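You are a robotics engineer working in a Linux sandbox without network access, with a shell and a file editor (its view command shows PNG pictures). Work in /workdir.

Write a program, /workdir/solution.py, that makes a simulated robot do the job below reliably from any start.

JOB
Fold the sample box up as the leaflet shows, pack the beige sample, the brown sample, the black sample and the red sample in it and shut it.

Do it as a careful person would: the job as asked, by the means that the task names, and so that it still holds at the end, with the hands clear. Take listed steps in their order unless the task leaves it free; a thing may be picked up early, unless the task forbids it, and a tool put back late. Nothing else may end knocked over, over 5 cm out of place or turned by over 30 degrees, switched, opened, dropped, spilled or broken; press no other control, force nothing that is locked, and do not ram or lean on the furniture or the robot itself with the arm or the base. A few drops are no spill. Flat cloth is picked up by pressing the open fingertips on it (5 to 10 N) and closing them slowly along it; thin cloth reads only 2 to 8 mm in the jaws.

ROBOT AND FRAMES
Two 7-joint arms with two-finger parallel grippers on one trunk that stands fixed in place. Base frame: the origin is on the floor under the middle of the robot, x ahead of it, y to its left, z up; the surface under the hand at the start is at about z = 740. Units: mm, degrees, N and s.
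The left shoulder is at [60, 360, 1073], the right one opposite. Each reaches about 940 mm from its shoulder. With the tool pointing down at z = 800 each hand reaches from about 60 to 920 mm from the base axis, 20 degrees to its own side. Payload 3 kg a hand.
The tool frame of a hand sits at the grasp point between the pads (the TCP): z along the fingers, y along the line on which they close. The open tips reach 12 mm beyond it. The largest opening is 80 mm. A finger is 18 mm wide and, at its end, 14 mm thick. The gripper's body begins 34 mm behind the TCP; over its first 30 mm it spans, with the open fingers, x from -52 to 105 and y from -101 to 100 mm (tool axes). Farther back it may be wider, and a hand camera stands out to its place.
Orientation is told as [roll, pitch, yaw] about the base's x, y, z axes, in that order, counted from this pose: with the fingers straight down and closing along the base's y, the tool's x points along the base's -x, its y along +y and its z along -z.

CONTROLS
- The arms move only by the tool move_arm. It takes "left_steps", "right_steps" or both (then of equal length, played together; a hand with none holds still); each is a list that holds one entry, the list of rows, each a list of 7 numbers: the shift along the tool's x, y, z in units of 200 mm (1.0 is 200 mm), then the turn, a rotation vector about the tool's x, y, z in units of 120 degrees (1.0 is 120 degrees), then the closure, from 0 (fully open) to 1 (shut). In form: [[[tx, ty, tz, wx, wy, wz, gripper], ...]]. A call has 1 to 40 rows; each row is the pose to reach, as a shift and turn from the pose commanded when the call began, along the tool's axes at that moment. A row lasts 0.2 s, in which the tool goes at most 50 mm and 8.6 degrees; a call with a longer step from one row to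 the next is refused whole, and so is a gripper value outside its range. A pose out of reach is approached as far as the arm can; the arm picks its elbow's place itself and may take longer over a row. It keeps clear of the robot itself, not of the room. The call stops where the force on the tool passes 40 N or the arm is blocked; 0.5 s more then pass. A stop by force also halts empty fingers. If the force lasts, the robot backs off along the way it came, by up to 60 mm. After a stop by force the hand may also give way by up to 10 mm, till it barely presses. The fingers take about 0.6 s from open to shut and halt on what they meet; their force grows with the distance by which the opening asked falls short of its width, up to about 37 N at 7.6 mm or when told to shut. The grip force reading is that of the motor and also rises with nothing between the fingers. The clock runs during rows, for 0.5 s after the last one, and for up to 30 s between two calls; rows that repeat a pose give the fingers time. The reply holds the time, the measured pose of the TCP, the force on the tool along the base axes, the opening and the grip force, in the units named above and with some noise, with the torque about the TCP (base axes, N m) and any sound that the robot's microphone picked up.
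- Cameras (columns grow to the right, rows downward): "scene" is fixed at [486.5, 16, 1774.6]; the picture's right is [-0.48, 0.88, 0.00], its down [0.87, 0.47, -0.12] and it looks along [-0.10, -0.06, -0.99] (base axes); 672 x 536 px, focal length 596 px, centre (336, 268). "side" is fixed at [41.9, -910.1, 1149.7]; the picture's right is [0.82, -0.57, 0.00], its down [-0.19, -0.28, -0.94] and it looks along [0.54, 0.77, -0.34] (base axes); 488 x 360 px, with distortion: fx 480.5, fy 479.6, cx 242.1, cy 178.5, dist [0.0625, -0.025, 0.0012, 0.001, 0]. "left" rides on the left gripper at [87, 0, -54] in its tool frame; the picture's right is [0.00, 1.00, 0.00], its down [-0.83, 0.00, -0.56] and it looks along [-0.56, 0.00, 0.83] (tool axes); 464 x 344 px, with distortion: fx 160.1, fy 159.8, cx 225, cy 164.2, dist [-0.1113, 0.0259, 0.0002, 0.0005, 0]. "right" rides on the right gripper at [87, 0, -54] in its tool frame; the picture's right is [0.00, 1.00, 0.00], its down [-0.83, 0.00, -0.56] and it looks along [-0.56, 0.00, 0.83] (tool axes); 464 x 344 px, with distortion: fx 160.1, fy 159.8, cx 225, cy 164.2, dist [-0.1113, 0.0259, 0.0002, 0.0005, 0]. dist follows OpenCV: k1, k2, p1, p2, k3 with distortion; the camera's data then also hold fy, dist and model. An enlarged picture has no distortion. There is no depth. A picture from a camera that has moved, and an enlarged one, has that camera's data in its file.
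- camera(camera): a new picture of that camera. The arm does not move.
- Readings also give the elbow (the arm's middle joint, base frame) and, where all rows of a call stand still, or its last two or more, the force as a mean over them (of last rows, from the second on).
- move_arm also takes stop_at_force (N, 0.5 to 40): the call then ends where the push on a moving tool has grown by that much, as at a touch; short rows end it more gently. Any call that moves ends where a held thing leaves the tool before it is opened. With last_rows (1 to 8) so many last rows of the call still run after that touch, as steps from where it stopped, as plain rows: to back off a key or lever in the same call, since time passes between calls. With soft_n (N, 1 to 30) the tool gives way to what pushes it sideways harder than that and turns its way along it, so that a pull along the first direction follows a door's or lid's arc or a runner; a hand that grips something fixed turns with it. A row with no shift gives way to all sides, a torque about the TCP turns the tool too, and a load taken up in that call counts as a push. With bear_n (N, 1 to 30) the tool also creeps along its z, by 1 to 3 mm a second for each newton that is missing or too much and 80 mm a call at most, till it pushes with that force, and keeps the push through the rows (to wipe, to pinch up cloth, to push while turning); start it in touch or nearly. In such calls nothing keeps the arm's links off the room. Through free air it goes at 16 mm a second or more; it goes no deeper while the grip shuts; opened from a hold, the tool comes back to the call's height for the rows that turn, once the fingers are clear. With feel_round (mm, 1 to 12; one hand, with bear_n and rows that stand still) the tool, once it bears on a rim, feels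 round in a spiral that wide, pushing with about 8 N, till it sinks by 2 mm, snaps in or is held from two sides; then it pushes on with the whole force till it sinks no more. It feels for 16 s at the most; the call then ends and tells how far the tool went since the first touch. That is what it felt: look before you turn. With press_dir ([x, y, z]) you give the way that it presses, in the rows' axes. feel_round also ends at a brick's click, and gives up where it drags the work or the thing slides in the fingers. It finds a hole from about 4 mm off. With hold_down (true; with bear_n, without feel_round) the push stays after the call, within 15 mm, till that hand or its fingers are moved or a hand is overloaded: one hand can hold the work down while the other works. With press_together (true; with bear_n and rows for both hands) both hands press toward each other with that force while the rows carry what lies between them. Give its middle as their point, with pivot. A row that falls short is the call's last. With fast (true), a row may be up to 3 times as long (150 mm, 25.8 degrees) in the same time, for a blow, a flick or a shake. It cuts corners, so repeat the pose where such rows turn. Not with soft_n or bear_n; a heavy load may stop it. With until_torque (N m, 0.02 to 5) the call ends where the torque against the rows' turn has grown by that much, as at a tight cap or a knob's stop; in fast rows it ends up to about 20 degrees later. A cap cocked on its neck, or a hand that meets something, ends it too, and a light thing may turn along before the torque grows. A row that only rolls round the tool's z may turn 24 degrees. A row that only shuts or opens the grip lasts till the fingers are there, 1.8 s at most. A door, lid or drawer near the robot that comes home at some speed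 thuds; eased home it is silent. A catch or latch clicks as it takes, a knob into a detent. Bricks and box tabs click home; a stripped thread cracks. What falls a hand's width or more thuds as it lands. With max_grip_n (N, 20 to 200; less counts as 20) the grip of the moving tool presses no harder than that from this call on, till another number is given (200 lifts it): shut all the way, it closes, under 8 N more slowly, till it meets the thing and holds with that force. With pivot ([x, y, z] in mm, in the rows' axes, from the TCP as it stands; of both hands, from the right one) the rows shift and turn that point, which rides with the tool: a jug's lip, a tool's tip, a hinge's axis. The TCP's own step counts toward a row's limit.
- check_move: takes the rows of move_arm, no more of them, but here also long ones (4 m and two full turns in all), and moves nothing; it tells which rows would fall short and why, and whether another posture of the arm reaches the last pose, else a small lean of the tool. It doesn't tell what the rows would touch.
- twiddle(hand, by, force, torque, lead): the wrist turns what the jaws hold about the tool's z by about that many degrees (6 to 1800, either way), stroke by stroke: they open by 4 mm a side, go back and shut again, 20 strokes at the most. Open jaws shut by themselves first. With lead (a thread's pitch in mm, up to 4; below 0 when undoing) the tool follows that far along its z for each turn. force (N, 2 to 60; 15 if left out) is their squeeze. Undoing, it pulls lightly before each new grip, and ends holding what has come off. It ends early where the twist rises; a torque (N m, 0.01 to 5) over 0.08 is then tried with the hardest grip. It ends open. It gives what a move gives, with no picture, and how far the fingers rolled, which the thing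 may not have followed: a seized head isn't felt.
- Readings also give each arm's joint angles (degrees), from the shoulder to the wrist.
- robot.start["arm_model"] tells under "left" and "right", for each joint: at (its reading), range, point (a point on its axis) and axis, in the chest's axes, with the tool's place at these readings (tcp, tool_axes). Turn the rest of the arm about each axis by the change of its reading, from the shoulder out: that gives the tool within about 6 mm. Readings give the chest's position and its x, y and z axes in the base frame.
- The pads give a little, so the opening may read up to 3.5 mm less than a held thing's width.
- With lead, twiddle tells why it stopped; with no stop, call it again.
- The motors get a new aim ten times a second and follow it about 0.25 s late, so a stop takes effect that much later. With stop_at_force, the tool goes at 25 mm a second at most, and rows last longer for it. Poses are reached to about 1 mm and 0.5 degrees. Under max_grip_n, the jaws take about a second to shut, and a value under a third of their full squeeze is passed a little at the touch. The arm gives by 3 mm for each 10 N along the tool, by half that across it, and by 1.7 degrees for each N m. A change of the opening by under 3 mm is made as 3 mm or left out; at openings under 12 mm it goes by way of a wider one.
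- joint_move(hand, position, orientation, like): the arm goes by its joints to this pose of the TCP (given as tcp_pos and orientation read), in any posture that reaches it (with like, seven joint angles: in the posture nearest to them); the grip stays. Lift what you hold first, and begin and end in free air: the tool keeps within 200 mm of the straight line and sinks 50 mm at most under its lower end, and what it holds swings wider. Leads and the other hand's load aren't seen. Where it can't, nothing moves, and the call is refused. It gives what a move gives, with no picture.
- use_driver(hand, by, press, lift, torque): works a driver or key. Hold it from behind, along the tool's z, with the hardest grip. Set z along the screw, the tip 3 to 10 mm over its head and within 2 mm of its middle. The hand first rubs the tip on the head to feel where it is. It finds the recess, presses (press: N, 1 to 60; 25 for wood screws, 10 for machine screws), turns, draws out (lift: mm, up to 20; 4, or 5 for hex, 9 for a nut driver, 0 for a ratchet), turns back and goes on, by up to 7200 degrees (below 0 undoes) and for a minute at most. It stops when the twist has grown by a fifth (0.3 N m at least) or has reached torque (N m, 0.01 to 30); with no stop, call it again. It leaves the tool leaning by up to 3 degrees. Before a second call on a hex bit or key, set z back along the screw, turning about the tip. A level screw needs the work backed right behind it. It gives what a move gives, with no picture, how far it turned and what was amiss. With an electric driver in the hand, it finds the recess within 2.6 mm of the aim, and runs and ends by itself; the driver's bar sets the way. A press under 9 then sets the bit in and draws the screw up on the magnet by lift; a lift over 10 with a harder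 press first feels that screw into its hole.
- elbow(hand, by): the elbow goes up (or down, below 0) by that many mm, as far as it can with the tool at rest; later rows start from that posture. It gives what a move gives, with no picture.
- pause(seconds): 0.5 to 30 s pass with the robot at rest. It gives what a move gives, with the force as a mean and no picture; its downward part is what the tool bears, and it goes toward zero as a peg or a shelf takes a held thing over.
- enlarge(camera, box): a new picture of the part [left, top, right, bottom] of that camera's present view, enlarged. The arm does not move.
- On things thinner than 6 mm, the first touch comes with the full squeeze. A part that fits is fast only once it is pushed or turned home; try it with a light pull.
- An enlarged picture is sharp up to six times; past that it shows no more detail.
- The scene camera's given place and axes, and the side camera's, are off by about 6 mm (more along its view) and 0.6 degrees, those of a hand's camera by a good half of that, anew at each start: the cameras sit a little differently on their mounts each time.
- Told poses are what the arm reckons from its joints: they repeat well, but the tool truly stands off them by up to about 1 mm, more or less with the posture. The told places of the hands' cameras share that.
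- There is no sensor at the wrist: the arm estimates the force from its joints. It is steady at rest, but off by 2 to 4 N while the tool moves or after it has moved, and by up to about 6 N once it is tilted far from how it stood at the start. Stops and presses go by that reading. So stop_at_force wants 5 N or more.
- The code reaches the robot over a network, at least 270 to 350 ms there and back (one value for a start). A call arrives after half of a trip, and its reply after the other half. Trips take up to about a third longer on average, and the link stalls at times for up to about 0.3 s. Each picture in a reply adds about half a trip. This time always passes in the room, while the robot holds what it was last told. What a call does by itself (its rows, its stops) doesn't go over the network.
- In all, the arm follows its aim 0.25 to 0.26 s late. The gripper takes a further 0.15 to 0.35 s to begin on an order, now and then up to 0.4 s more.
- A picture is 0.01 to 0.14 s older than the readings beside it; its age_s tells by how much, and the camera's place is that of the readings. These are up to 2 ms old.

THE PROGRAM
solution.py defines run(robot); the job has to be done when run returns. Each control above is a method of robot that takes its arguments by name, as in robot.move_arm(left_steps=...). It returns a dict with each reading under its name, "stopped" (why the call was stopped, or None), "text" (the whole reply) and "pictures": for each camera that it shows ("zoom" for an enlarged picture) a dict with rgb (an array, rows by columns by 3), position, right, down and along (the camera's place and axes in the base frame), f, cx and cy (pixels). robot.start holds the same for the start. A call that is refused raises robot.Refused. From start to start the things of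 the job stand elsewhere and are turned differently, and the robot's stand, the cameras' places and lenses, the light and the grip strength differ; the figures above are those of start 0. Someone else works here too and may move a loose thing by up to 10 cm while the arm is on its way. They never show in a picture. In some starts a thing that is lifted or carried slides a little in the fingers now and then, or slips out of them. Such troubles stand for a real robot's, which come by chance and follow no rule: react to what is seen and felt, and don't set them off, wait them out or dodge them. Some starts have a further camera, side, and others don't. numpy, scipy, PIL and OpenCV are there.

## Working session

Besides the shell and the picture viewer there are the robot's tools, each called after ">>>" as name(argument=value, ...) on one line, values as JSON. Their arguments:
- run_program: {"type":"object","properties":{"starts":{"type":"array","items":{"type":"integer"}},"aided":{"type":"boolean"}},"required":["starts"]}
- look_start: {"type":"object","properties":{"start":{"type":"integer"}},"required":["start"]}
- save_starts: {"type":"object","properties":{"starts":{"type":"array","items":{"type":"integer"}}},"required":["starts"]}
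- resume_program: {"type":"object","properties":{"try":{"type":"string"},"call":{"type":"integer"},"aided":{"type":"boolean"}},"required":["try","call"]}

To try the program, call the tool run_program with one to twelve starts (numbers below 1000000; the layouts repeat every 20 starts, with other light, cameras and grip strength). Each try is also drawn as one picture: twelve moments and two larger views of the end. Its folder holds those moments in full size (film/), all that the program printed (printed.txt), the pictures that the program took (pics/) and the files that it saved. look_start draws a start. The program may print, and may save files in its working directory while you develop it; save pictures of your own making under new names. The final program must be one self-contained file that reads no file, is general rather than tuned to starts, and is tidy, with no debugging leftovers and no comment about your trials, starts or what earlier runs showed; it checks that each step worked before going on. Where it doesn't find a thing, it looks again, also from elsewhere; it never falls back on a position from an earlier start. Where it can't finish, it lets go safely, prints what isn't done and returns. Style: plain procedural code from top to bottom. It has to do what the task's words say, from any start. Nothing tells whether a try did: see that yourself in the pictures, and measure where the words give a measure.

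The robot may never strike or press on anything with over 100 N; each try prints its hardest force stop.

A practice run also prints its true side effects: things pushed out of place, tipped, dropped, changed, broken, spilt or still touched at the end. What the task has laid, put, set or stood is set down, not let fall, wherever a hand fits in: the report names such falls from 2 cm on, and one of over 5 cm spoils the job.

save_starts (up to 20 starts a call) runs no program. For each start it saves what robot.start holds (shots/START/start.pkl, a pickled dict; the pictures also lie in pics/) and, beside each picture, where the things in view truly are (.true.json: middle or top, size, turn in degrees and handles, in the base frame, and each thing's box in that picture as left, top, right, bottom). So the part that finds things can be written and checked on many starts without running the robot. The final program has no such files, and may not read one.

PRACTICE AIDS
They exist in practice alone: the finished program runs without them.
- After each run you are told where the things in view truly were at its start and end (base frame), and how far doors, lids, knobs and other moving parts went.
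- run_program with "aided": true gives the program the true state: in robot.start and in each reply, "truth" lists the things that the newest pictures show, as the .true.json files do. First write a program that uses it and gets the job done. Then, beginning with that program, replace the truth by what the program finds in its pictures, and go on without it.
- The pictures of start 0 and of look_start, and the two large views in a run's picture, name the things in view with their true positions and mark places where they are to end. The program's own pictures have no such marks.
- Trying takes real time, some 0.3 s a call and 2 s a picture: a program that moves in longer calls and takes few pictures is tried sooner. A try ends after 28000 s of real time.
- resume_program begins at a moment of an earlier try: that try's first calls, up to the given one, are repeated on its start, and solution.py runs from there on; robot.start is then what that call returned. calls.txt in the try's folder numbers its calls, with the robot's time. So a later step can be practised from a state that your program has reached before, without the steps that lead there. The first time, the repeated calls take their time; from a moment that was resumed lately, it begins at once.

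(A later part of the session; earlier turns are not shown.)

```bash
cd /workdir && sed -n 1,360p dev/p3_job.py
```

```text
# ---------------------------------------------------------------- getting ready

def survey():
    """Finds the blank and the table from high up, with both hands' cameras."""
    views = []
    for x, tilt in ((620, 0), (470, 20)):
        move_both(at([x, 200, 335], lean(0, 0, tilt), 80, BASE), at([x, -200, 335], lean(0, 0, tilt), 80, BASE), rest=2)
        views += [look(hand) for hand in HANDS]
    S.tint = {hand: table_tint([view for view in views if view.hand == hand]) for hand in HANDS}
    fits = [fit_box([view], search_box(view, (520, -150, 0), 300, np.arange(-60, 61, 3))) for view in views]
    fit = max(fits, key=lambda fit: fit.hits)
    if fit.hits < 60:
        raise Hitch("the blank was not seen")
    S.box = fit.frame
    map_table(views)
    return views


def calibrate_cameras():
    """Looks at the blank with the hands turned several ways, which shows how the cameras sit."""
    x, y = np.clip(S.box[0], 450, 640), np.clip(S.box[1], -230, -60)
    views = []
    for yaw, left_yaw in ((90, -90), (180, 0)):
        swing("right", at([x, y - 110, 200], lean(yaw), 80, BASE))
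        swing("left", at([x, y + 210, 200], lean(left_yaw), 80, BASE))
        views += [look(hand) for hand in HANDS]
    start = fit_box(views[-1:], search_box(views[-1], S.box, 130, S.box[2] + np.arange(-39, 40, 3)))
    fit = fit_box(views, start.frame, cameras=HANDS, reaches=(12, 7, 4, 2, 2))
    if fit.share < 0.7:
        S.camera_error = {hand: np.zeros(6) for hand in HANDS}
        raise Hitch("the views of the blank do not agree")
    S.box = fit.frame


def look_for_samples(wanted, views=()):
    """Looks from one place after another till the wanted samples are seen."""
    missing = set(wanted) - (see_samples(views, (570, 110), 400, 2) if views else set())
    for x, y, yaw in ((580, 200, 0), (480, 160, -180), (580, 260, -90), (680, 120, 0), (560, -40, 0), (440, 0, -180)):
        if not missing:
            return
        move("left", raised("left", 290))
        swing("left", at([x, y, 290], lean(yaw), 80, BASE))
        missing -= see_samples([look("left")], (x, y), 330, 2)
    if missing:
        raise GiveUp(f"could not find the {' and '.join(sorted(missing))} sample")


def work_place():
    """The box's place for folding: square, between the arms, on the table and clear of the leaflet."""
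    hands_reach = [(232, -90, 0), (232, -20, 0), (215, -270, 0), (215, -200, 0), (195, 130, 0), (140, 190, 0)]
    chosen = None
    for x in range(350, 670, 5):
        frame = np.array([x, np.interp(x, (360, 410), (0, WORK_Y)), 0.0])
        if chosen is not None and room(S.to_leaflet, place(hands_reach, frame)).min() < 4:
            break
        chosen = frame
        if x >= WORK_X and room(S.to_edge, frame) > 170 or x >= 600 and room(S.to_edge, frame) > 115:
            break
    return chosen


def rectangle_gap(points, frame, low, high):
    """How far points of the base frame lie outside a rectangle that is given in another frame."""
    local = within(points, frame)[..., :2]
    beyond = np.maximum(np.subtract(low, local), local - high)
    return np.linalg.norm(np.maximum(beyond, 0), axis=-1) + np.minimum(beyond.max(-1), 0)


def out_of_the_way(points):
    """By how much samples at these points keep clear of the blank's way, the folding and the leaflet."""
    gaps = [rectangle_gap(points, S.box + share * (S.work - S.box), (-140, -325), (140, 190)) - 55
            for share in np.linspace(0, 1, 9)]
    gaps += [rectangle_gap(points, S.work, (-180, -360), (180, 240)) - 45, room(S.to_leaflet, points) - 120,
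             740 - np.linalg.norm(points[..., :2] - SHOULDER["left"], axis=-1)]
    return np.min(gaps, axis=0)


def best_grip(colour, lengthwise_only):
    """The grip on a sample that leaves the hand most room: (frame, lean, opening, sample's width, room)."""
    x, y, yaw = S.samples[colour]
    half = np.array(SAMPLE[:2]) / 2
    out = np.array([x, y]) - SHOULDER["left"]
    grips = []
    for quarter in (90, 270) if lengthwise_only else (0, 90, 180, 270):
        frame = np.array([x, y, wrap(yaw + quarter, -225)])
        span = SAMPLE[0] if quarter % 180 else SAMPLE[1]
        opening = min(80, span + 20)
        outward = out @ [cos(frame[2]), sin(frame[2])] / np.linalg.norm(out)
        tilt = 0.0
        if np.linalg.norm(out) > 760:
            tilt = -18.0 if outward > 0 else 30.0
        fingers = place([(u, s * (opening / 2 + v), 0) for u in (-10, 0, 10) for v in (0, 15) for s in (1, -1)], frame)
        body = place([(u + tilt, v, 0) for u, v in ((-106, 0), (55, 0), (-32, -103), (32, -103), (-32, 103), (32, 103))],
                     frame)
        gaps = [rectangle_gap(fingers, other, -half, half).min() for name, other in S.samples.items() if name != colour]
        gaps += [room(S.to_leaflet, body).min() - 5, 785 - np.linalg.norm(out) + 207 * abs(sin(tilt) * outward), 15]
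        grips.append((min(gaps) - abs(frame[2] + 45) / 40, (frame, tilt, opening, span, min(gaps))))
    return max(grips, key=lambda grip: grip[0])[1]


def take(colour, lengthwise_only):
    """Picks a sample up with the left hand and returns the grip, or None if the fingers have no room."""
    travel = 120 if room(S.to_leaflet, S.samples[colour]) > 170 else 290
    for count in range(6):
        frame, tilt, opening, span, gap = best_grip(colour, lengthwise_only)
        if gap < 2 and lengthwise_only:
            return None
        if count == 0 or abs(frame[2] - last[2]) > 30:
            move("left", raised("left", travel))
            swing("left", at([0, 0, travel], lean(0, 0, tilt), opening, frame))
        last = frame
        settle("left", at([0, 0, 40 if count else 90], lean(0, 0, tilt), opening, frame))
        before = S.samples[colour]
        if colour not in see_samples([look("left")], frame[:2], 160, 1):
            look_for_samples([colour])
        elif count and np.linalg.norm(S.samples[colour][:2] - before[:2]) < 4:
            break
    frame, tilt, opening, span, gap = best_grip(colour, lengthwise_only)
    if abs(frame[2] - last[2]) > 30:
        raise Hitch(f"the {colour} sample lies otherwise than it did")
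    low = GRIP_HEIGHT + 9 * abs(sin(tilt))
    move("left", at([0, 0, 30], lean(0, 0, tilt), opening, frame))
    if not lower(at([0, 0, low], lean(0, 0, tilt), opening, frame)):
        raise Hitch(f"the fingers came down on something at the {colour} sample")
    set_opening("left", 0)
    if abs(width("left") - span + 1) > 4:
        set_opening("left", 80)
        raise Hitch(f"the {colour} sample is not between the fingers")
    return frame, tilt, opening, span


def lower(pose):
    """Lowers the left hand till it touches something; tells whether it came within 3 mm of the pose."""
    for _ in range(4):
        before = measured("left")[0][2]
        if not feel("left", pose, 5, 7) or measured("left")[0][2] - pose[0][2] < 3:
            return True
        if before - measured("left")[0][2] < 1:
            break
    return False


def check_hold(colour, span):
    """If the sample is lost, the fingers open and that is a hitch."""
    if abs(width("left") - span + 1) > 5:
        set_opening("left", 80)
        S.samples[colour][:2] = S.aim["left"][0][:2]
        raise Hitch("the sample slipped out of the fingers")


def carry(colour, way, span):
    """Carries the held sample along a way."""
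    stopped = move("left", way, 25, rest=1, may_stop=True)
    check_hold(colour, span)
    if stopped:
        move("left", [raised("left", 75), (way[-1][0] + 45 * UP, *way[-1][1:]), way[-1]], 25, rest=1, may_stop=True)
        check_hold(colour, span)


def put_aside(colour, grip):
    """Sets the held sample down on the nearest free spot that is out of the way."""
    frame, tilt, opening, span = grip
    spots = grid(np.arange(300, 820, 10), np.arange(100, 480, 10), TABLE).reshape(-1, 3)
    margins = [out_of_the_way(spots), room(S.to_edge, spots) - 55,
               np.linalg.norm(spots[:, :2] - SHOULDER["left"], axis=1) - 380]
    margins += [np.linalg.norm(spots[:, :2] - other[:2], axis=1) - 100 for name, other in S.samples.items()
                if name != colour]
    value = np.minimum(np.min(margins, axis=0), 10) - np.linalg.norm(spots[:, :2] - frame[:2], axis=1) / 50
    spot = np.array([*spots[value.argmax(), :2], frame[2]])
    low = GRIP_HEIGHT + 9 * abs(sin(tilt))
    height = max(low + 25, tip_of("left")[2])
    carry(colour, [raised("left", height), at([0, 0, height], lean(0, 0, tilt), 0, spot)], span)
    lower(at([0, 0, low - 1], lean(0, 0, tilt), 0, spot))
    set_opening("left", opening)
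    S.samples[colour] = np.array([*spot[:2], S.samples[colour][2]])
    move("left", raised("left", 60))


def park(colour):
    put_aside(colour, take(colour, False))


def clear_the_way():
    """Parks the samples that lie in the way, those first that the fingers have most room at."""
    for _ in range(8):
        in_the_way = [colour for colour, frame in S.samples.items() if out_of_the_way(np.array([*frame[:2], TABLE])) < -8]
        if not in_the_way:
            return
        colour = max(in_the_way, key=lambda colour: min(best_grip(colour, False)[4], 8) + S.samples[colour][1] / 100)
        attempt(f"move the {colour} sample aside", park, colour)


def slide_blank():
    """Slides the blank to the work place under a fingertip of each hand."""
    def pads(frame, height):
        poses = {}
        for hand, y, outward in (("left", 40, 12), ("right", -220, -12)):
            far = np.linalg.norm(place([0, y, 0], start)[:2] - SHOULDER[hand]) > 690
            poses[hand] = at([0, y, height], turn(UP, -frame[2]) @ lean(0, outward, -15 if far else 15), 0, frame)
        return poses

    start = S.box
    move_both(raised("left", 110), raised("right", 110))
    for hand in ("right", "left"):
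        swing(hand, pads(start, 110)[hand])
    for _ in range(8):
        locate("right")
        off = S.work - S.box
        if abs(off[0]) < 6 and abs(off[1]) < 10 and abs(off[2]) < 2:
            return
        start = S.box
        play(pads(start, 14), rest=1)
        play(pads(start, 3.5), 4)
        count = int((np.linalg.norm(off[:2]) + 3.5 * abs(off[2])) / 12) + 2
        frames = [start + off * share for share in np.arange(1, count + 1) / count]
        play({hand: [pads(frame, 3.5)[hand] for frame in frames] for hand in HANDS}, rest=1, may_stop=True, bear_n=12)
        S.box = min(frames, key=lambda frame: sum(np.linalg.norm(pose[0] - S.aim[hand][0])
                                                  for hand, pose in pads(frame, 3.5).items()))
        move_both(raised("left", 110), raised("right", 110), rest=1)
        for hand in HANDS:
            aim_where_it_is(hand)
    raise Hitch("the blank does not follow the fingers")


# ---------------------------------------------------------------- folding

# Where a hand holds the card down, the Y from which it looks beforehand, and from where the other hand,
# which works, looks at the card.
ON_FRONT = SimpleNamespace(hand="left", point=(0, 95), attitude=lean(0, 0, 10), opening=80, lookout=95,
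                           worker="right", viewpoint=((0, -200, 150), lean(90)))
ON_BACK = SimpleNamespace(hand="right", point=(0, -100), attitude=lean(180, 0, -10), opening=80, lookout=-100,
                          worker="left", viewpoint=((0, 115, 130), lean(-90)))
ON_LID_END = SimpleNamespace(hand="right", point=(20, -268), attitude=lean(90, -17), opening=0, lookout=-268,
                             worker="left", viewpoint=((0, -110, 150), lean(-90, 8)))
ON_LID = SimpleNamespace(hand="left", point=(0, -165), attitude=lean(-90, 15), opening=0, lookout=60,
                         worker="right", viewpoint=((40, -280, 140), lean(90, -8)))


def hold_down(spot):
    """Has one hand press on the flat card, unless it does so already."""
    def fingers(height):
        return at([*spot.point, height], spot.attitude, spot.opening)

    hand = spot.hand
    if S.holds.get(hand) is spot:
        return
    withdraw_both()
    swing(hand, at([spot.point[0], spot.lookout, 130], spot.attitude, spot.opening))
    locate(hand)
    settle(hand, [fingers(100), fingers(9.5)])
    before = force(hand)
    move(hand, fingers(4 - 0.3 * HOLD_FORCE), 3, may_stop=True)
    press_down(hand, spot)
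    sideways = (force(hand) - before) * [1, 1, 0]
    if np.linalg.norm(sideways) > 3:
        press_down(hand, spot, 0.3 * sideways)


def inspect(spot, opening=0):
    """With the card held down at a spot, the other hand looks where the box is; returns the view."""
    hold_down(spot)
    pose = at(*spot.viewpoint, opening)
    if np.linalg.norm(pose[0] - S.aim[spot.worker][0]) > 15:
        swing(spot.worker, pose)
    view = locate(spot.worker)
    if np.linalg.norm(tip_of(spot.hand)[:2] - spot.point) > 9:
        raise Hitch("the card has moved under the holding hand")
    return view


def touch_table(hand, pose_at):
    """The height at which the fingertips meet the table, felt for along pose_at(height); beyond the
    table's edge, the height at which they would."""
    settle(hand, [pose_at(height) for height in (70, 10, 4)])
    for _ in range(3):
        if not feel(hand, pose_at(-2.5), 0.7, 5):
            break
        touch = (measured(hand)[0] - pose_at(0)[0])[2]
        if touch < 2:
            return touch
    return 1.2


def crease(spot, name, along, attitude, top, seconds, rest, attitude_over=None):
    """Folds a panel with the back of the closed fingers: lifts it by its edge, gets under it, bends it
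    over to top and waits there, so that it springs back to about rest."""
    _, hinge, way, outline = PANELS[name]
    way = np.array([*way, 0.0])
    root = np.array([*hinge, 0.0]) + along * (1 - np.abs(way) - UP)
    depth = max((np.array([*corner, 0.0]) - root) @ way for corner in outline)
    attitude_over = attitude if attitude_over is None else attitude_over

    def finger(out, height, attitude=attitude):
        back = attitude[:, 1] * np.sign(attitude[:, 1] @ way)
        return at(root + out * way + height * UP + 14 * back, attitude)

    def arc(radius, angles, attitude=attitude):
        return [finger(radius * cos(angle), radius * sin(angle) + table, attitude) for angle in angles]

    hand = spot.worker
    inspect(spot)
    swing(hand, finger(depth + 7, 100))
    unloaded = force(hand)
    table = touch_table(hand, lambda height: finger(depth + 7, height))
    S.springy |= {name} | {child for child, panel in PANELS.items() if panel[0] == name}
    S.bends[name] = rest
    move(hand, [finger(depth + out, table + 0.3) for out in (7, 0, -3, -6)]
         + arc(depth - 7, (10, 20, 30, 40, 48)), 6, rest=1)
    move(hand, [finger(depth + 4, table + 0.65 * depth), finger(depth + 4, table + 2.3)], 10, rest=1)
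    under = [finger(depth * cos(angle) - 4.2, table + max(1.7, depth * (sin(angle) - 0.25)))
             for angle in (15, 22, 31, 40, 50, 62, 75)]
    if feel(hand, under[:4], 6, 14):
        raise Hitch("the finger did not get under the panel")
    move(hand, under[4:], 6)
    move(hand, arc(0.765 * depth, np.linspace(90, top, 6), attitude_over), 8, rest=1)
    wait(seconds)
    push = np.linalg.norm(force(hand) - unloaded)
    move(hand, arc(0.765 * depth, [110], attitude_over) + [finger(22, 0.8 * depth), finger(22, 100)], 15)
    if name.startswith("side") and push < 4 or still_out(inspect(spot), name):
        raise Hitch("the finger missed the panel")


def fold_side(end):
    crease(ON_FRONT, "side" + end, -55, lean(90, -5), 154, 8, 82)


def fold_ear(hand, name):
    """Swings an ear in between the sides with the pad of the outer finger."""
    spot = ON_FRONT if hand == "right" else ON_BACK
    across, along = (1 if name.endswith("+") else -1), (1 if hand == "left" else -1)

    def pad(inward, out, height, tilt=0):
        return at([across * (63.6 - inward), along * (78.2 + out), height], lean(-90 * along, 5 * along, across * tilt), 46)

    inspect(spot, 46)
    swing(hand, pad(-28, 44, 100, 6), droop=70 if across < 0 and S.box[0] < 450 else 35)
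    settle(hand, pad(-28, 44, 13, 6))
    S.bends[name] = 84.0
    move(hand, [pad(36 * sin(angle) - 5, 36 * cos(angle) + 10, 13, 6) for angle in (-10, 5, 20, 35, 50)]
               + [pad(32, 24, 17, 3), pad(43, 10, 22)], 8)
    move(hand, [pad(10 + 36 * sin(angle), 10 + 36 * cos(angle), 22) for angle in np.linspace(105, 155, 4)], 10, rest=6)
    move(hand, [pad(44, 0, 22), pad(44, 8, 100)], 15)
    if still_out(inspect(spot, 46), name):
        raise Hitch("the ear still stands out")


def straighten_sides():
    """Nudges both sides upright, so that the ears lie low enough for the front wall to roll over them."""
    inspect(ON_BACK, 36)
    for across in (-1, 1):
        move("left", [at([across * 94, 52, height], lean(-90, 8), 36) for height in (90, 33)])
        move("left", at([across * 70, 52, 33], lean(-90, 8), 36), 6, rest=2)
        move("left", [at([across * 84, 52, height], lean(-90, 8), 36) for height in (33, 90)], 15)


def finger_edge(y, height, tilt, opening, x, to_far, back=0):
    """The left hand across the front wall, with the tip of its rear finger at y and height: the pad's
    corner, or with back=14 the back's."""
```

```bash
cd /workdir && sed -n 360,700p dev/p3_job.py
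```

```text
    corner, or with back=14 the back's."""
    reach = back + opening / 2
    return at([x, y + reach * cos(tilt), height - reach * sin(tilt)], lean(0, tilt, to_far), opening)


def front_lies_flat():
    return still_out(look("left"), "inner wall", "wall top", "front wall")


def raise_front_wall():
    """Lifts the front strip by its edge, hooks the front finger behind it and stands the wall up."""
    hinge, depth = 81.6, 102.2

    def finger(out, height):
        return finger_edge(hinge + out, height, 0, 0, 45, 6, back=14)

    def hook(out, height, x=45, to_far=0):
        return at([x, hinge + out - 40 * cos(20), height + table + 40 * sin(20)], lean(0, 20, to_far), 80)

    table = touch_table("left", lambda height: finger(depth + 7, height))
    move("left", [finger(depth + out, table + 0.3) for out in (7, 0, -3, -6)]
         + [finger((depth - 7 - angle / 4) * cos(angle), (depth - 7 - angle / 4) * sin(angle) + table)
            for angle in (6, 12, 20, 28, 36)], 8, rest=5)
    move("left", [finger(depth + 10, 60), hook(depth + 8, 60), hook(depth + 8, 6)], 20, rest=1)
    move("left", [hook(96, 7), hook(82, 18), hook(66, 42), hook(42, 62, 52, 5), hook(14, 68, 58, 10),
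                  hook(0, 70, 58, 10)], 8, rest=15)
    move("left", [hook(45, 66, 58, 10), hook(75, 66, 58, 10), hook(75, 130, 58, 10)], 15)
    settle("left", at([45, 170, 130], lean(0, 0, 6), 80))
    if front_lies_flat():
        raise Hitch("the front wall still lies flat")


def roll_front_wall():
    """Stands the front wall up and curls the strip over it, till the inner wall hangs between the fingers.
    A strip that is curled already is straddled instead."""
    if S.bends["inner wall"]:
        move("left", [finger_edge(y, z, 38, 80, 58, 10) for y, z in ((66, 130), (66, 64))], 20, rest=1)
        move("left", [finger_edge(23, 79, 38, 80, 58, 10), finger_edge(51, 57, 38, 44, 58, 10)], 6, rest=1)
    else:
        move("left", [finger_edge(y, z, 25, 70, 58, 10, 14) for y, z in ((150, 125), (150, 70), (118, 78))], 20, rest=1)
        move("left", [finger_edge(y, z, 25, 70, 58, 10, 14) for y, z in ((90, 84), (68, 78), (53, 64))]
             + [finger_edge(48, 53, 25, 70, 58, 10)], 8, rest=1)
    push_through("left", [finger_edge(48, 53, 25, 44, 58, 10), finger_edge(43, 40, 12, 44, 58, 10),
                          finger_edge(42, 25, 0, 44, 58, 10)], 5, 1)
    S.bends["inner wall"] = 65.0
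    push_through("left", [finger_edge(50, 16, 0, 34, 52, 5), finger_edge(54, 10, 0, 30, 52, 5)], 3, 1)


def press_tabs_home():
    """Pinches the inner wall against the front wall, which brings the tabs over their slots; then the fingers
    only guide the walls, while the hand's body presses on their top."""
    def astride(y, height, opening):
        return at([52, y, height], lean(0, 0, 5), opening)

    for y in (78.3, 79.5, 77, 78.3):
        move("left", astride(76, 10, 0), 3, rest=8, may_stop=True)
        aim_where_it_is("left")
        move("left", shifted("left", opening=0), rest=3, may_stop=True)
        if not 6 < width("left") < 12.5:
            raise Hitch(f"the front wall is {width('left'):.0f} mm thick between the fingers")
        S.box[:2] = place([0, tip_of("left")[1] - 78.3, 0], S.box)[:2]
        move("left", astride(78.3, tip_of("left")[2] - 4, 0), 2, may_stop=True)
        move("left", shifted("left", opening=9), rest=4, may_stop=True)
        move("left", astride(y, 0.5, 9), 1.5, rest=3, may_stop=True)
        if S.clicks >= 2:
            return
        move("left", astride(78.3, 8, 16), 4, rest=2, may_stop=True)
    raise Hitch("the tabs were not heard to click")


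def lock_front_wall():
    """Rolls the inner wall over the ears and pushes its tabs home."""
    hold_down(ON_BACK)
    swing("left", at([45, 170, 130], lean(0, 0, 6)))
    S.springy |= {"front wall", "wall top", "inner wall", "tab+", "tab-"}
    S.bends.update({"front wall": 50.0, "wall top": 30.0})
    if not S.bends["inner wall"] and front_lies_flat():
        raise_front_wall()
    roll_front_wall()
    try:
        press_tabs_home()
    finally:
        move("left", shifted("left", UP * 5, width("left") + 24), 2, rest=3, may_stop=True)
    move("left", raised("left", 75))
    S.springy = {"back ear+", "back ear-"}
    S.bends.update({"front wall": 89.5, "wall top": 84.0, "inner wall": 95.0, "side+": 89.5, "side-": 89.5,
                    "front ear+": 90.0, "front ear-": 90.0})


def fold_near_wing():
    crease(ON_LID_END, "wing-", -216, lean(-90, 8), 156, 6, 90)


def fold_far_wing():
    crease(ON_LID, "wing+", -240, lean(90, -8), 156, 6, 90)


def fold_flap():
    """The flap is folded less far, so that it will spring against the inner wall and keep the lid shut."""
    crease(ON_LID, "flap", 50, lean(180, 0, 5), 134, 4, 76, lean(180, -10, 5))


def raise_back_wall():
    """Tips the tray on its back by the front wall and sets it down again.  The table bends the back wall,
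    which then stays up at a slant with the lid."""
    def astride(angle, opening=0, above=0):
        hinge = np.array([0, -81.6, CARD / 2])
        tip = [10, 78.3, 9 + 0.35 * to_far + above]
        return at(hinge + turn([1, 0, 0], angle) @ (tip - hinge), lean(0, -angle, to_far), opening)

    to_far = np.interp(S.box[0], (400, 600), (18, 0))
    withdraw_both()
    swing("right", astride(0, 40, 140), flare=0)
    locate("right")
    settle("right", [astride(0, 40, 60), astride(0, 40)], 25)
    set_opening("right", 0)
    if not 6 < width("right") < 12.5:
        raise Hitch("the front wall is not between the fingers")
    S.springy |= {"back wall", "lid", "flap", "wing+", "wing-"}
    S.bends["back wall"] = 44.0
    arc = [astride(angle) for angle in range(6, 91, 6)]
    move("right", arc, 20, rest=1, may_stop=True)
    wait(6)
    reached = np.argmin([np.linalg.norm(pose[0] - S.aim["right"][0]) for pose in arc])
    move("right", arc[reached::-1], 20, may_stop=True)
    feel("right", astride(0), 4, 8)
    set_opening("right", 40)
    move("right", raised("right", 70))
    withdraw("right")
    swing("left", at([0, 40, 170], lean(-90), 80))
    S.bends["back wall"] = likeliest_bend(locate("left"), "back wall", np.arange(0.0, 91, 3))
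    if S.bends["back wall"] < 25:
        raise Hitch("the lid has sunk back")


# ---------------------------------------------------------------- packing and shutting

# Where each sample goes in the tray, with the hand's yaw: three side by side and one across behind them.
SLOTS = {"beige": (-51, 7, 0), "brown": (0, 7, 0), "black": (51, 7, 0), "red": (0, -52, -90)}


def set_in_slot(colour, grip):
    """Carries the held sample low over the table, lifts it over the front wall and sets it down in its slot."""
    frame, tilt, _, span = grip
    x, y, yaw = SLOTS[colour]
    attitude = lean(yaw)
    start = within([*frame[:2], TABLE], S.box)
    lifted = at([0, 0, 30], lean(0, 0, tilt), 0, frame)
    abreast = place([start[0], max(start[1], 150), 30], S.box) - 12 * lifted[1][:, 2]
    carry(colour, [lifted, (abreast, *lifted[1:]), at([x, 160, 30], attitude), at([x, 145, 70], attitude),
                   at([x, y, 70], attitude)], span)
    locate("left")
    for nudge in ((0, 0), (0, -3), (0, 3), (3, 0), (-3, 0)):
        settle("left", at([x + nudge[0], y + nudge[1], 66], attitude))
        lower(at([x + nudge[0], y + nudge[1], CARD + GRIP_HEIGHT - 1], attitude))
        if tip_of("left")[2] < CARD + GRIP_HEIGHT + 14:
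            break
    else:
        raise Hitch("the sample finds no room in the box")
    check_hold(colour, span)
    S.samples[colour] = np.array([*place(tip_of("left"), S.box)[:2], S.box[2] + yaw + 90])
    set_opening("left", 73)
    S.packed.append(colour)
    move("left", raised("left", 110))


def pack(colour):
    """Takes a sample by its ends and packs it; after a hitch, a sample that is still held is set down."""
    while (grip := take(colour, True)) is None:
        park(colour)
    try:
        set_in_slot(colour, grip)
    except Hitch:
        if S.aim["left"][2] < 1:
            move("left", raised("left", 75))
            put_aside(colour, grip)
        raise


def on_lid(wall, lid, radius):
    """Y and height of a point on the outside of the lid, with the back wall and the lid bent by these angles."""
    both = wall + lid
    return (-81.6 - 47 * cos(wall) - radius * cos(both) - CARD / 2 * sin(both),
            CARD / 2 + 47 * sin(wall) + radius * sin(both) - CARD / 2 * cos(both))


def from_behind(y, height, tilt):
    """The right hand's closed fingers, leaning back, with the front corner of their tips at y and height."""
    return at([0, y - 9 * cos(tilt), height - 9 * sin(tilt)], lean(90, -tilt))


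def from_front(y, height, tilt):
    """The left hand's closed fingers, leaning forward, with the rear corner of their tips at y and height."""
    return at([0, y + 9 * cos(tilt), height - 9 * sin(tilt)], lean(-90, tilt))


def behind_lid(steps):
    return [from_behind(*on_lid(wall, lid, radius), tilt) for wall, lid, radius, tilt in steps]


def stand_back_wall():
    """The right fingertips push the lid upright by its end, then go down behind it and push by its hinge:
    there the wall has to follow."""
    y, height = on_lid(36, 4, 130)
    swing("right", from_behind(-320, 140, 40))
    settle("right", from_behind(y - 40, height - 8, 40), 30)
    move("right", behind_lid([(36, 4, 130, 40), (50, 15, 125, 40), (62, 18, 125, 40), (72, 22, 125, 40)])
         + [from_behind(-96, 112, 40), from_behind(-118, 54, 40)], 12)
    move("right", [from_behind(y, height, 40) for y, height in ((-105, 59), (-93, 64), (-76, 67))], 6, rest=1)


def shut_lid():
    """The right hand swings the lid over; the left steadies the tray, then tucks the flap inside."""
    swing("left", at([0, 60, 190], lean(-90)))
    locate("left")
    settle("left", [from_front(75, 95, 35), from_front(75, 62, 35)])
    move("left", from_front(75, 49, 35), 2, rest=1)
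    stand_back_wall()
    move("right", behind_lid([(89, 35, 35, 35), (89, 48, 50, 30), (89, 58, 65, 25), (89, 63, 72, 25)]), 8, rest=1)
    move("left", [from_front(88, 62, 35), from_front(105, 80, 25)], 10)
    move("right", behind_lid([(89, 68, 76, 25)]), 8, rest=1)
    move("left", [from_front(y, z, 25) for y, z in ((90, 82), (75, 80), (61, 76))], 6, rest=1)
    move_both([from_front(61, 66, 25), from_front(62, 58, 25)], behind_lid([(89, 73, 78, 25), (89, 79, 80, 25)]), 4, rest=1)
    move("left", [from_front(80, 62, 25), from_front(150, 90, 25)], 10)
    feel("right", behind_lid([(90, 84, 82, 20), (90, 97, 84, 15)]), 4, 25)
    pressed = tip_of("right")[2]
    wait(8)
    move("right", raised("right", 80), 15)
    settle("right", at([0, -60, 200], lean(90)))
    S.bends.update({"back wall": 88.0, "lid": 92.0, "flap": 88.0})
    wait(5)
    settle("left", at([0, 170, 130], lean(-90)))
    S.bends["lid"] = likeliest_bend(locate("left"), "lid", np.arange(30.0, 97, 2))
    if pressed > 54 or S.bends["lid"] < 85:
        raise Hitch("the lid is not down")


# ---------------------------------------------------------------- the job

def get_ready():
    views = attempt("find the blank", survey)
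    attempt("measure the blank", calibrate_cameras)
    map_table(views)
    look_for_samples(COLOURS, views)
    S.work = work_place()
    swing("right", at([480, -400, 200], lean(0), 0, BASE))
    clear_the_way()
    attempt("slide the blank to its place", slide_blank)


def fold_sides():
    for end in "+-":
        attempt("fold a side up", fold_side, end)


def fold_ears():
    for hand, name in (("right", "back ear-"), ("right", "back ear+"), ("left", "front ear+"), ("left", "front ear-")):
        attempt(f"fold a {name[:-1]} in", fold_ear, hand, name)


def fold_front():
    attempt("straighten the sides", straighten_sides)
    attempt("lock the front wall", lock_front_wall)


def fold_lid():
    attempt("fold the near wing", fold_near_wing)
    attempt("fold the far wing", fold_far_wing)
    attempt("fold the flap", fold_flap)


def fold_back():
    attempt("raise the back wall", raise_back_wall)


def pack_samples():
    for colour in COLOURS:
        attempt(f"pack the {colour} sample", pack, colour, tries=5)


def shut():
    attempt("shut the lid", shut_lid)


STEPS = [("laying the blank out", get_ready), ("folding the sides", fold_sides), ("folding the ears", fold_ears),
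         ("locking the front wall", fold_front), ("folding the wings and the flap", fold_lid),
         ("raising the back wall", fold_back), ("packing the samples", pack_samples), ("shutting the lid", shut)]


def begin(robot):
    S.robot, S.reading = robot, robot.start
    S.aim = {hand: measured(hand) for hand in HANDS}
    S.camera_error = {hand: np.zeros(6) for hand in HANDS}
    S.box, S.to_edge = np.array([500.0, 0.0, 0.0]), np.ones(MAP.shape[:2])
    S.bends, S.springy = dict.fromkeys(PANELS, 0.0), set()
    S.holds, S.samples, S.packed, S.clicks = {}, {}, [], 0


def run(robot):
    begin(robot)
    for index, (_, step) in enumerate(STEPS):
        try:
            step()
        except (GiveUp, Hitch, robot.Refused) as trouble:
            print(f"Stopped: {trouble}.  Not done: {', '.join(name for name, _ in STEPS[index:])}.")
            break
    else:
        print("The box is folded, packed and shut.")
    withdraw_both()
```

```bash
cd /workdir && cat dev/hook.py dev/off.py dev/sum.sh; cat dev/dry.py | head -80
```

```text
# ======== development hook (not part of the final program)
import pickle,sys,gzip,base64,traceback,re
np.set_printoptions(precision=1,suppress=True,linewidth=250)
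D=SimpleNamespace(n=0,truth={},things=[],views=0,last=None,saw=set())
NM={'side+':'left side','side-':'right side','front ear+':'left front ear','front ear-':'right front ear','back ear+':'left back ear','back ear-':'right back ear','front wall':'front wall','wall top':'wall top','inner wall':'inner wall','back wall':'back wall','lid':'lid','flap':'lid flap','wing+':'left lid wing','wing-':'right lid wing'}
SH={'side+':'sF','side-':'sN','front ear+':'efF','front ear-':'efN','back ear+':'ebF','back ear-':'ebN','front wall':'fw','wall top':'top','inner wall':'in','back wall':'bw','lid':'lid','flap':'flap','wing+':'wF','wing-':'wN'}
def log(*a):
    with open('log.txt','a') as f: f.write(re.sub(r' +',' ',' '.join(map(str,a))).replace('[ ','[')+'\n')
_print=print
def print(*a): _print(*a); log('PRINT',*a)
def tb(k): return D.truth.get('sample box '+NM[k],{}).get('now')
def truebox():
    b=D.truth.get('sample box')
    if b is None: return None
    fr=np.array([*b['centre'][:2],wrap(b['yaw']-180)]); A=[(0,0)]; B=[b['centre'][:2]]
    flat=lambda *ks: all(abs(tb(k) or 0)<1 for k in ks)
    P={'side+':(86.6,0),'side-':(-86.6,0),'front wall':(0,81.6),'back wall':(0,-81.6)}
    if flat('back wall'): P['lid']=(0,-128.6)
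    if flat('back wall','lid'): P['flap']=(0,-281.7)
    if flat('front wall'): P['wall top']=(0,128.5)
    for k,p in P.items():
        t=D.truth.get('sample box '+NM[k])
        if t and t['name'] in D.saw: A.append(p); B.append(t['pivot'][:2])
    if len(A)<4 or 'sample box' not in D.saw: return fr
    A,B=np.array(A,float),np.array(B,float); a,b=A-A.mean(0),B-B.mean(0); th=np.degrees(np.arctan2((a[:,0]*b[:,1]-a[:,1]*b[:,0]).sum(),(a*b).sum()))
    return np.r_[B.mean(0)-turn(UP,th)[:2,:2]@A.mean(0),th]
class Proxy:
    def __init__(s,r): s.r=r; s.start=r.start; s.Refused=r.Refused; s.note(r.start)
    def note(s,r):
        if r.get('truth'):
            D.things=r['truth']; D.saw={t['name'] for t in D.things}
            for t in r['truth']: D.truth[t['name']]=t
    def __getattr__(s,name):
        def call(**kw):
            st=[f for f in traceback.extract_stack()[:-1] if f.name not in('move','play','move_both','feel','settle','set_opening','look','swing','wait','<lambda>','lower','carry','push_through')][-1]
            try: r=getattr(s.r,name)(**kw)
            except s.Refused as e: log('REFUSED',name,st.name,e); raise
            D.n+=1; s.note(r)
            if name=='camera': D.last=r['pictures'][kw['camera']]; return r
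            hs=[h for h in HANDS if h+'_steps' in kw or kw.get('hand')==h]
            o=f"[{D.n}] {st.name}:{st.lineno}{'' if name=='move_arm' else ' '+name[:5]} {r.get('clock')}"; Rz=turn(UP,S.box[2])
            for h in hs:
                p,R,w=measured(h,r); o+=f" {h[0].upper()}{within(p+12*R[:,2],S.box)} F{np.round(np.array(r[h+'_ft_force'])@Rz).astype(int)} w{w}"
                if name=='joint_move': o+=f" q{np.round(r[h+'_joint angles']).astype(int)}"
            for h in HANDS:
                if h not in hs and (h in S.holds or not hs): o+=f" {h[0]}F{np.round(np.array(r[h+'_ft_force'])@Rz).astype(int)}"
            A={k:tb(k) for k in NM if tb(k) is not None}; old=getattr(D,'A',{})
            o+=' | '+' '.join(f'{SH[k]}={v:.0f}' for k,v in A.items() if abs(v-old.get(k,0))>1.5); D.A={k:v if abs(v-old.get(k,0))>1.5 else old.get(k,0) for k,v in A.items()}
            t=truebox()
            if t is not None and 'sample box' in D.saw and np.abs(t-S.box).max()>1.5: o+=f' box{t-S.box}'
            extra=[l for l in r['text'].split('\n') if not l.startswith(('clock','left_','right_','chest','left joints','right joints','stops so far')) and l!=r['stopped'] and 'its own' not in l]
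            sp=re.sub(r'stopped in row |the force on the tool |; the comm.*|\(the read.*?\)','',r['stopped'] or '').replace('changed by as much as was asked','touch')
            log(o,('| '+sp) if sp else '',*extra)
            with open('joints.txt','a') as f: f.write(' '.join(map(str,[D.n]+[v for h in HANDS for k in ('_tcp_pos','_orientation','_joint angles','_elbow') for v in r[h+k]]))+'\n')
            return r
        return call
_look,_locate,_see,_fit=look,locate,see_samples,fit_box
def look(hand):
    v=_look(hand)
    with open('views.pkl','ab') as f: pickle.dump(dict(n=D.n,hand=hand,picture=D.last,reading={k:x for k,x in S.reading.items() if k not in('pictures','truth','text')},box=S.box.copy(),bends=dict(S.bends),springy=set(S.springy),error=dict(S.camera_error),tint=getattr(S,'tint',None),things=D.things,true=truebox(),true_bends={k:tb(k) for k in NM},by=traceback.extract_stack()[-3].name),f)
    return v
def fit_box(*a,**k):
    f=_fit(*a,**k); D.fits.append(f); return f
D.fits=[]
def locate(hand):
    D.fits=[]
    try: return _locate(hand)
    finally:
        t=truebox(); log(f'[{D.n}] LOC {hand[0]} {S.box} err',None if t is None else S.box-t,*[f'hits {f.hits} {f.share:.2f}' for f in D.fits])
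_lb,_so=likeliest_bend,still_out
def likeliest_bend(v,n,a):
    r=_lb(v,n,a); log(f'BEND {n} {r} true {tb(n)}'); return r
def still_out(v,n,*a):
    r=_so(v,n,*a)
    if r: log(f'OUT {n} true {tb(n)}')
    return r
def see_samples(*a):
    r=_see(*a); T=[t for t in D.things if t['name']=='sample']; o=[]
    for c in sorted(r):
        f=S.samples[c]; t=min(T,key=lambda t:np.linalg.norm(t['centre'][:2]-f[:2])) if T else None
        o.append(f'{c}{np.round(f).astype(int)}'+(f" e{np.r_[f[:2]-t['centre'][:2],wrap(f[2]-t['yaw'],-90,180)]}" if t and np.linalg.norm(t['centre'][:2]-f[:2])<40 else ''))
    log(f'[{D.n}] SEE',*o); return r
def staged(i,step):
    def go():
        log(f'==== stage {i} call {D.n}'); pickle.dump({k:v for k,v in vars(S).items() if k not in('robot','reading')},open(f'state{i}.pkl','wb'))
        if FIRST<=i<=LAST: step()
        if i==0 and FIRST==0: log('work',S.work,'cam',*[np.array2string(S.camera_error[h],precision=2) for h in HANDS])
        if i==LAST: raise StopIteration
    return go
STEPS=[(n,staged(i,s)) for i,(n,s) in enumerate(STEPS)]
_begin,_run=begin,run
def begin(robot):
    _begin(robot)
    if STATE: vars(S).update(pickle.loads(gzip.decompress(base64.b64decode(STATE))))
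    for h,sp in S.holds.items(): S.holds[h]=[o for o in (ON_FRONT,ON_BACK,ON_LID,ON_LID_END) if o.point[1]==(sp.y if hasattr(sp,'y') else sp.point[1])][0]
def run(robot):
    try: _run(Proxy(robot))
    except StopIteration: pickle.dump({k:v for k,v in vars(S).items() if k not in('robot','reading')},open(f'state{LAST+1}.pkl','wb')); log(f'==== stage {LAST+1} call {D.n}')
    except Exception: log(traceback.format_exc()); raise
# offline helpers
import pickle,json,glob,time,sys
exec(''.join(open(f'/workdir/dev/{n}.py').read() for n in ('p0_head','p1_motion','p2_vision','p2b_things')))
np.set_printoptions(precision=2,suppress=True,linewidth=200)
def reading(poses):
    r={}
    for h,(p,R,w) in poses.items(): r.update({h+'_tcp_pos':p,h+'_orientation':Rotation.from_matrix(R@FINGERS_DOWN).as_euler('xyz',degrees=True),h+'_gripper_width':w})
    return r
def load45(s):
    D=pickle.load(open(f'/workdir/runs/045_start{s}/data.pkl','rb')); V=[]
    S.camera_error={h:np.zeros(6) for h in HANDS}
    for i,d in enumerate(D):
        P={'right':(np.array([480,-420,1050.]),FINGERS_DOWN,80)}
        if d[0]=='survey': o=D[i^1]; P[o[1]]=o[3]+(o[4],)
        P[d[1]]=d[3]+(d[4],); v=make_view(d[1],d[2],reading(P)); v.tag=d[0]; v.truth=d[5]; v.pose=P[d[1]]; V.append(v)
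    S.tint={h:table_tint([v for v in V[:4] if v.hand==h]) for h in HANDS}
    T=[]
    for d in D:
        for t in d[5]:
            if not any(t['name']==u['name'] and t.get('centre')==u.get('centre') for u in T): T.append(t)
    return V,T
def rgb(v): return (np.clip(np.exp(v.colour)-8,0,255)*(0.5+0.5*v.valid[...,None])).astype('u1')
def overlay(v,frame,bends,k=1):
    im=cv2.resize(rgb(v),None,fx=k,fy=k); m=silhouette(v,frame,bends); m=cv2.resize(m.astype('f4'),None,fx=k,fy=k)>0.5
    cv2.drawContours(im,cv2.findContours(m.astype('u1'),cv2.RETR_LIST,1)[0],-1,(255,0,0),1); return im
def show(rows): cv2.imwrite('/tmp/v.png',np.vstack([np.hstack(r) for r in rows])[...,::-1])
def loadviews(run):
    d=sorted(glob.glob(f'/workdir/runs/{run}*'))[0]; V=[]
    with open(d+'/views.pkl','rb') as f:
        while True:
            try: V.append(SimpleNamespace(**pickle.load(f)))
            except EOFError: break
    for x in V:
        S.camera_error=dict(x.error); x.view=make_view(x.hand,x.picture,x.reading)
    S.tint=V[-1].tint
    return V
def restore(x):
    S.box=x.box.copy(); S.bends=dict(x.bends); S.springy=set(x.springy); S.camera_error=dict(x.error); S.tint=x.tint or S.tint
def calib_true(V,hand):
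    """camera error from flat views with the true box place"""
    X=[x for x in V if x.hand==hand and x.true is not None and all(abs(b or 0)<2 for b in x.true_bends.values())]
    e=np.zeros(6)
    for reach in (12,7,4,2,2):
        S.camera_error[hand]=e; M=[match_outline(x.view,x.true,{},reach)[0] for x in X]
        def miss(e):
            r=[e/np.array([4,4,4,.4,.4,.4])*0.3]
            for x,m in zip(X,M):
                if not m: continue
                fr=panel_frames(x.true,{}); P=np.vstack([p@fr[n][0].T+fr[n][1] for n,p,_,_ in m]); seen,out=(np.vstack([a[k] for a in m]) for k in (2,3))
                r.append(((project(x.view,P,e)-seen)*out).sum(1))
            return np.concatenate(r)
        e=least_squares(miss,e,loss='cauchy',f_scale=reach/4).x
    r=miss(e)[6:]; return e,len(r),np.median(np.abs(r)),np.median(r)
#!/bin/bash
# compact log of the last run; $1 = grep pattern
cd /workdir; d=$(ls -d runs/* | tail -1); date +%T; python3 dev/view.py >/dev/null; tail -1 $d/calls.txt
grep -E "${1:-.}" $d/log.txt | sed -E 's/err\[[^]]*\] //g; s/ [LR] F\[[^]]*\]//; s/ +/ /g; s/stopped in row [0-9]+ \([a-z]+ hand\): the force on the tool //; s/changed by as much as was asked; the c/touch/; s/ tilt0//' | sed -E "s/ (${2:-xxxx})=[-0-9]+//g" | cut -c1-190
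# kinematic dry run of the job with a fake robot
import sys; sys.path.insert(0,'/workdir/dev')
import kin,model,traceback
src=''.join(open(f'/workdir/dev/{n}.py').read() for n in ('p0_head','p1_motion','p2_vision','p2b_things','p3_job'))
exec(compile(src,'main','exec'))
np.set_printoptions(precision=0,suppress=True,linewidth=200)
class Refused(Exception): pass
class Fake:
    Refused=Refused
    def __init__(s):
        s.q={'left':np.array([20.6,-1.5,5.7,133.4,.2,48,26.3]),'right':np.array([5,5.8,1.1,116.7,-.1,57.4,6.2])}; s.w={h:80. for h in HANDS}; s.worst={}; s.start=s.read(); s.t=0; s.held=None
    def read(s):
        r={'stopped':None,'text':'click click'}
        for h in HANDS:
            p,R=model.fk(h,s.q[h]); w=s.w[h]
            if w<1: w=s.thick(h)
            r.update({h+'_tcp_pos':p,h+'_orientation':Rotation.from_matrix(R@FINGERS_DOWN).as_euler('xyz',degrees=True),h+'_gripper_width':w,h+'_ft_force':[0,0,getattr(s,'f',0)]})
        return r
    def thick(s,h):
        n=[f.name for f in traceback.extract_stack()]
        return 9 if 'lock_front_wall' in n and S.aim[h][0][2]<790 else 9 if 'raise_back_wall' in n else 65 if 'pack' in n else 0
    def note(s,err=0,hs=HANDS):
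        st=[f for f in traceback.extract_stack() if f.filename=='main' and f.name not in('move','play','move_both','feel','settle','set_opening','swing','wait','<lambda>','lower','carry','press_down','touch_table')][-1]
        c=model.clearance(s.q['left'],s.q['right'],s.w['left'],s.w['right']); k=(st.name,st.lineno); W=s.worst.setdefault(k,{})
        def keep(n,v,x):
            if n not in W or v<W[n][0]: W[n]=(v,x)
        keep('gap',c[0],c[1]); keep('err',-err,'')
        for h in hs:
            keep('lim',kin.margin(s.q[h][None])[0],(h[0],s.q[h].round())); keep('q6',abs(s.q[h][5]),h[0])
            Sp=model.spheres(h,s.q[h]); Sp=Sp[Sp[:,4]>2]; keep('trunk',(np.hypot(Sp[:,0],np.maximum(np.abs(Sp[:,1])-100,0))-Sp[:,3]-130).min(),h[0])
    def move_arm(s,**kw):
        hs=[h for h in HANDS if h+'_steps' in kw]; base={h:S.aim[h] for h in hs}; s.f=0
        for i in range(len(kw[hs[0]+'_steps'][0])):
            err=0
            for h in hs:
                row=np.array(kw[h+'_steps'][0][i]); p=base[h][0]+base[h][1]@row[:3]*200; R=base[h][1]@turn(row[3:6],120)
                q,e=kin.ik(h,p,R,s.q[h][None],it=8); s.q[h]=q[0]; s.w[h]=80*(1-row[6]); err=max(err,e[0])
            if i%2==0 or i==len(kw[hs[0]+'_steps'][0])-1: s.note(err,hs)
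            s.t+=.2
        s.t+=.9; return s.read()
    def joint_move(s,hand,position,orientation,like):
        R=Rotation.from_euler('xyz',orientation,degrees=True).as_matrix()@FINGERS_DOWN
        Q,e=kin.postures(hand,np.array(position),R,np.arange(-60,91,3.)); Q2,e2=kin.ik(hand,np.array(position),R,np.array([like]),it=60); Q=np.vstack([Q,Q2]); e=np.r_[e,e2]
        d=np.linalg.norm(Q-like,axis=1)+1000*np.maximum(e-1,0); i=d.argmin(); s.q[hand]=Q[i]; s.note(e[i],[hand]); s.t+=2.5; return s.read()
    def pause(s,seconds): s.f=10; s.t+=seconds; return s.read()
def locate(hand): return None
def look(hand): return None
_n=[0]
def still_out(v,name,*a):
    if a: _n[0]+=1; return _n[0]%2==1
    return False
def likeliest_bend(v,n,a): return 41 if n=='back wall' else 92
def see_samples(*a): return set(COLOURS)
def look_for_samples(*a): pass
def report(F,tag):
    for k,W in F.worst.items():
        o=[f'{n}={W[n][0]:.0f} {W[n][1]}' for n,lim in (('gap',6),('err',-2),('lim',3),('q6',8)) if W[n][0]<lim]
        if o: print(tag,k,*o)
def job(x,first=1,last=7,y=None,yaw=0):
    y=np.interp(x,(360,410),(0,WORK_Y)) if y is None else y
    F=Fake(); begin(F); S.box=np.array([x,y,yaw],float); S.work=S.box.copy(); S.to_leaflet=S.to_edge=np.full(MAP.shape[:2],500.)
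    S.samples={c:np.array(p,float) for c,p in zip(COLOURS,((480,280,10),(600,290,50),(700,300,100),(550,390,140)))}
    for n,step in STEPS[first:last+1]:
        try: step()
        except (GiveUp,Hitch) as e: print('gave up',e)
    report(F,x); return F
if __name__=='__main__':
    for x in map(int,sys.argv[1:]): print(job(x).t)
```

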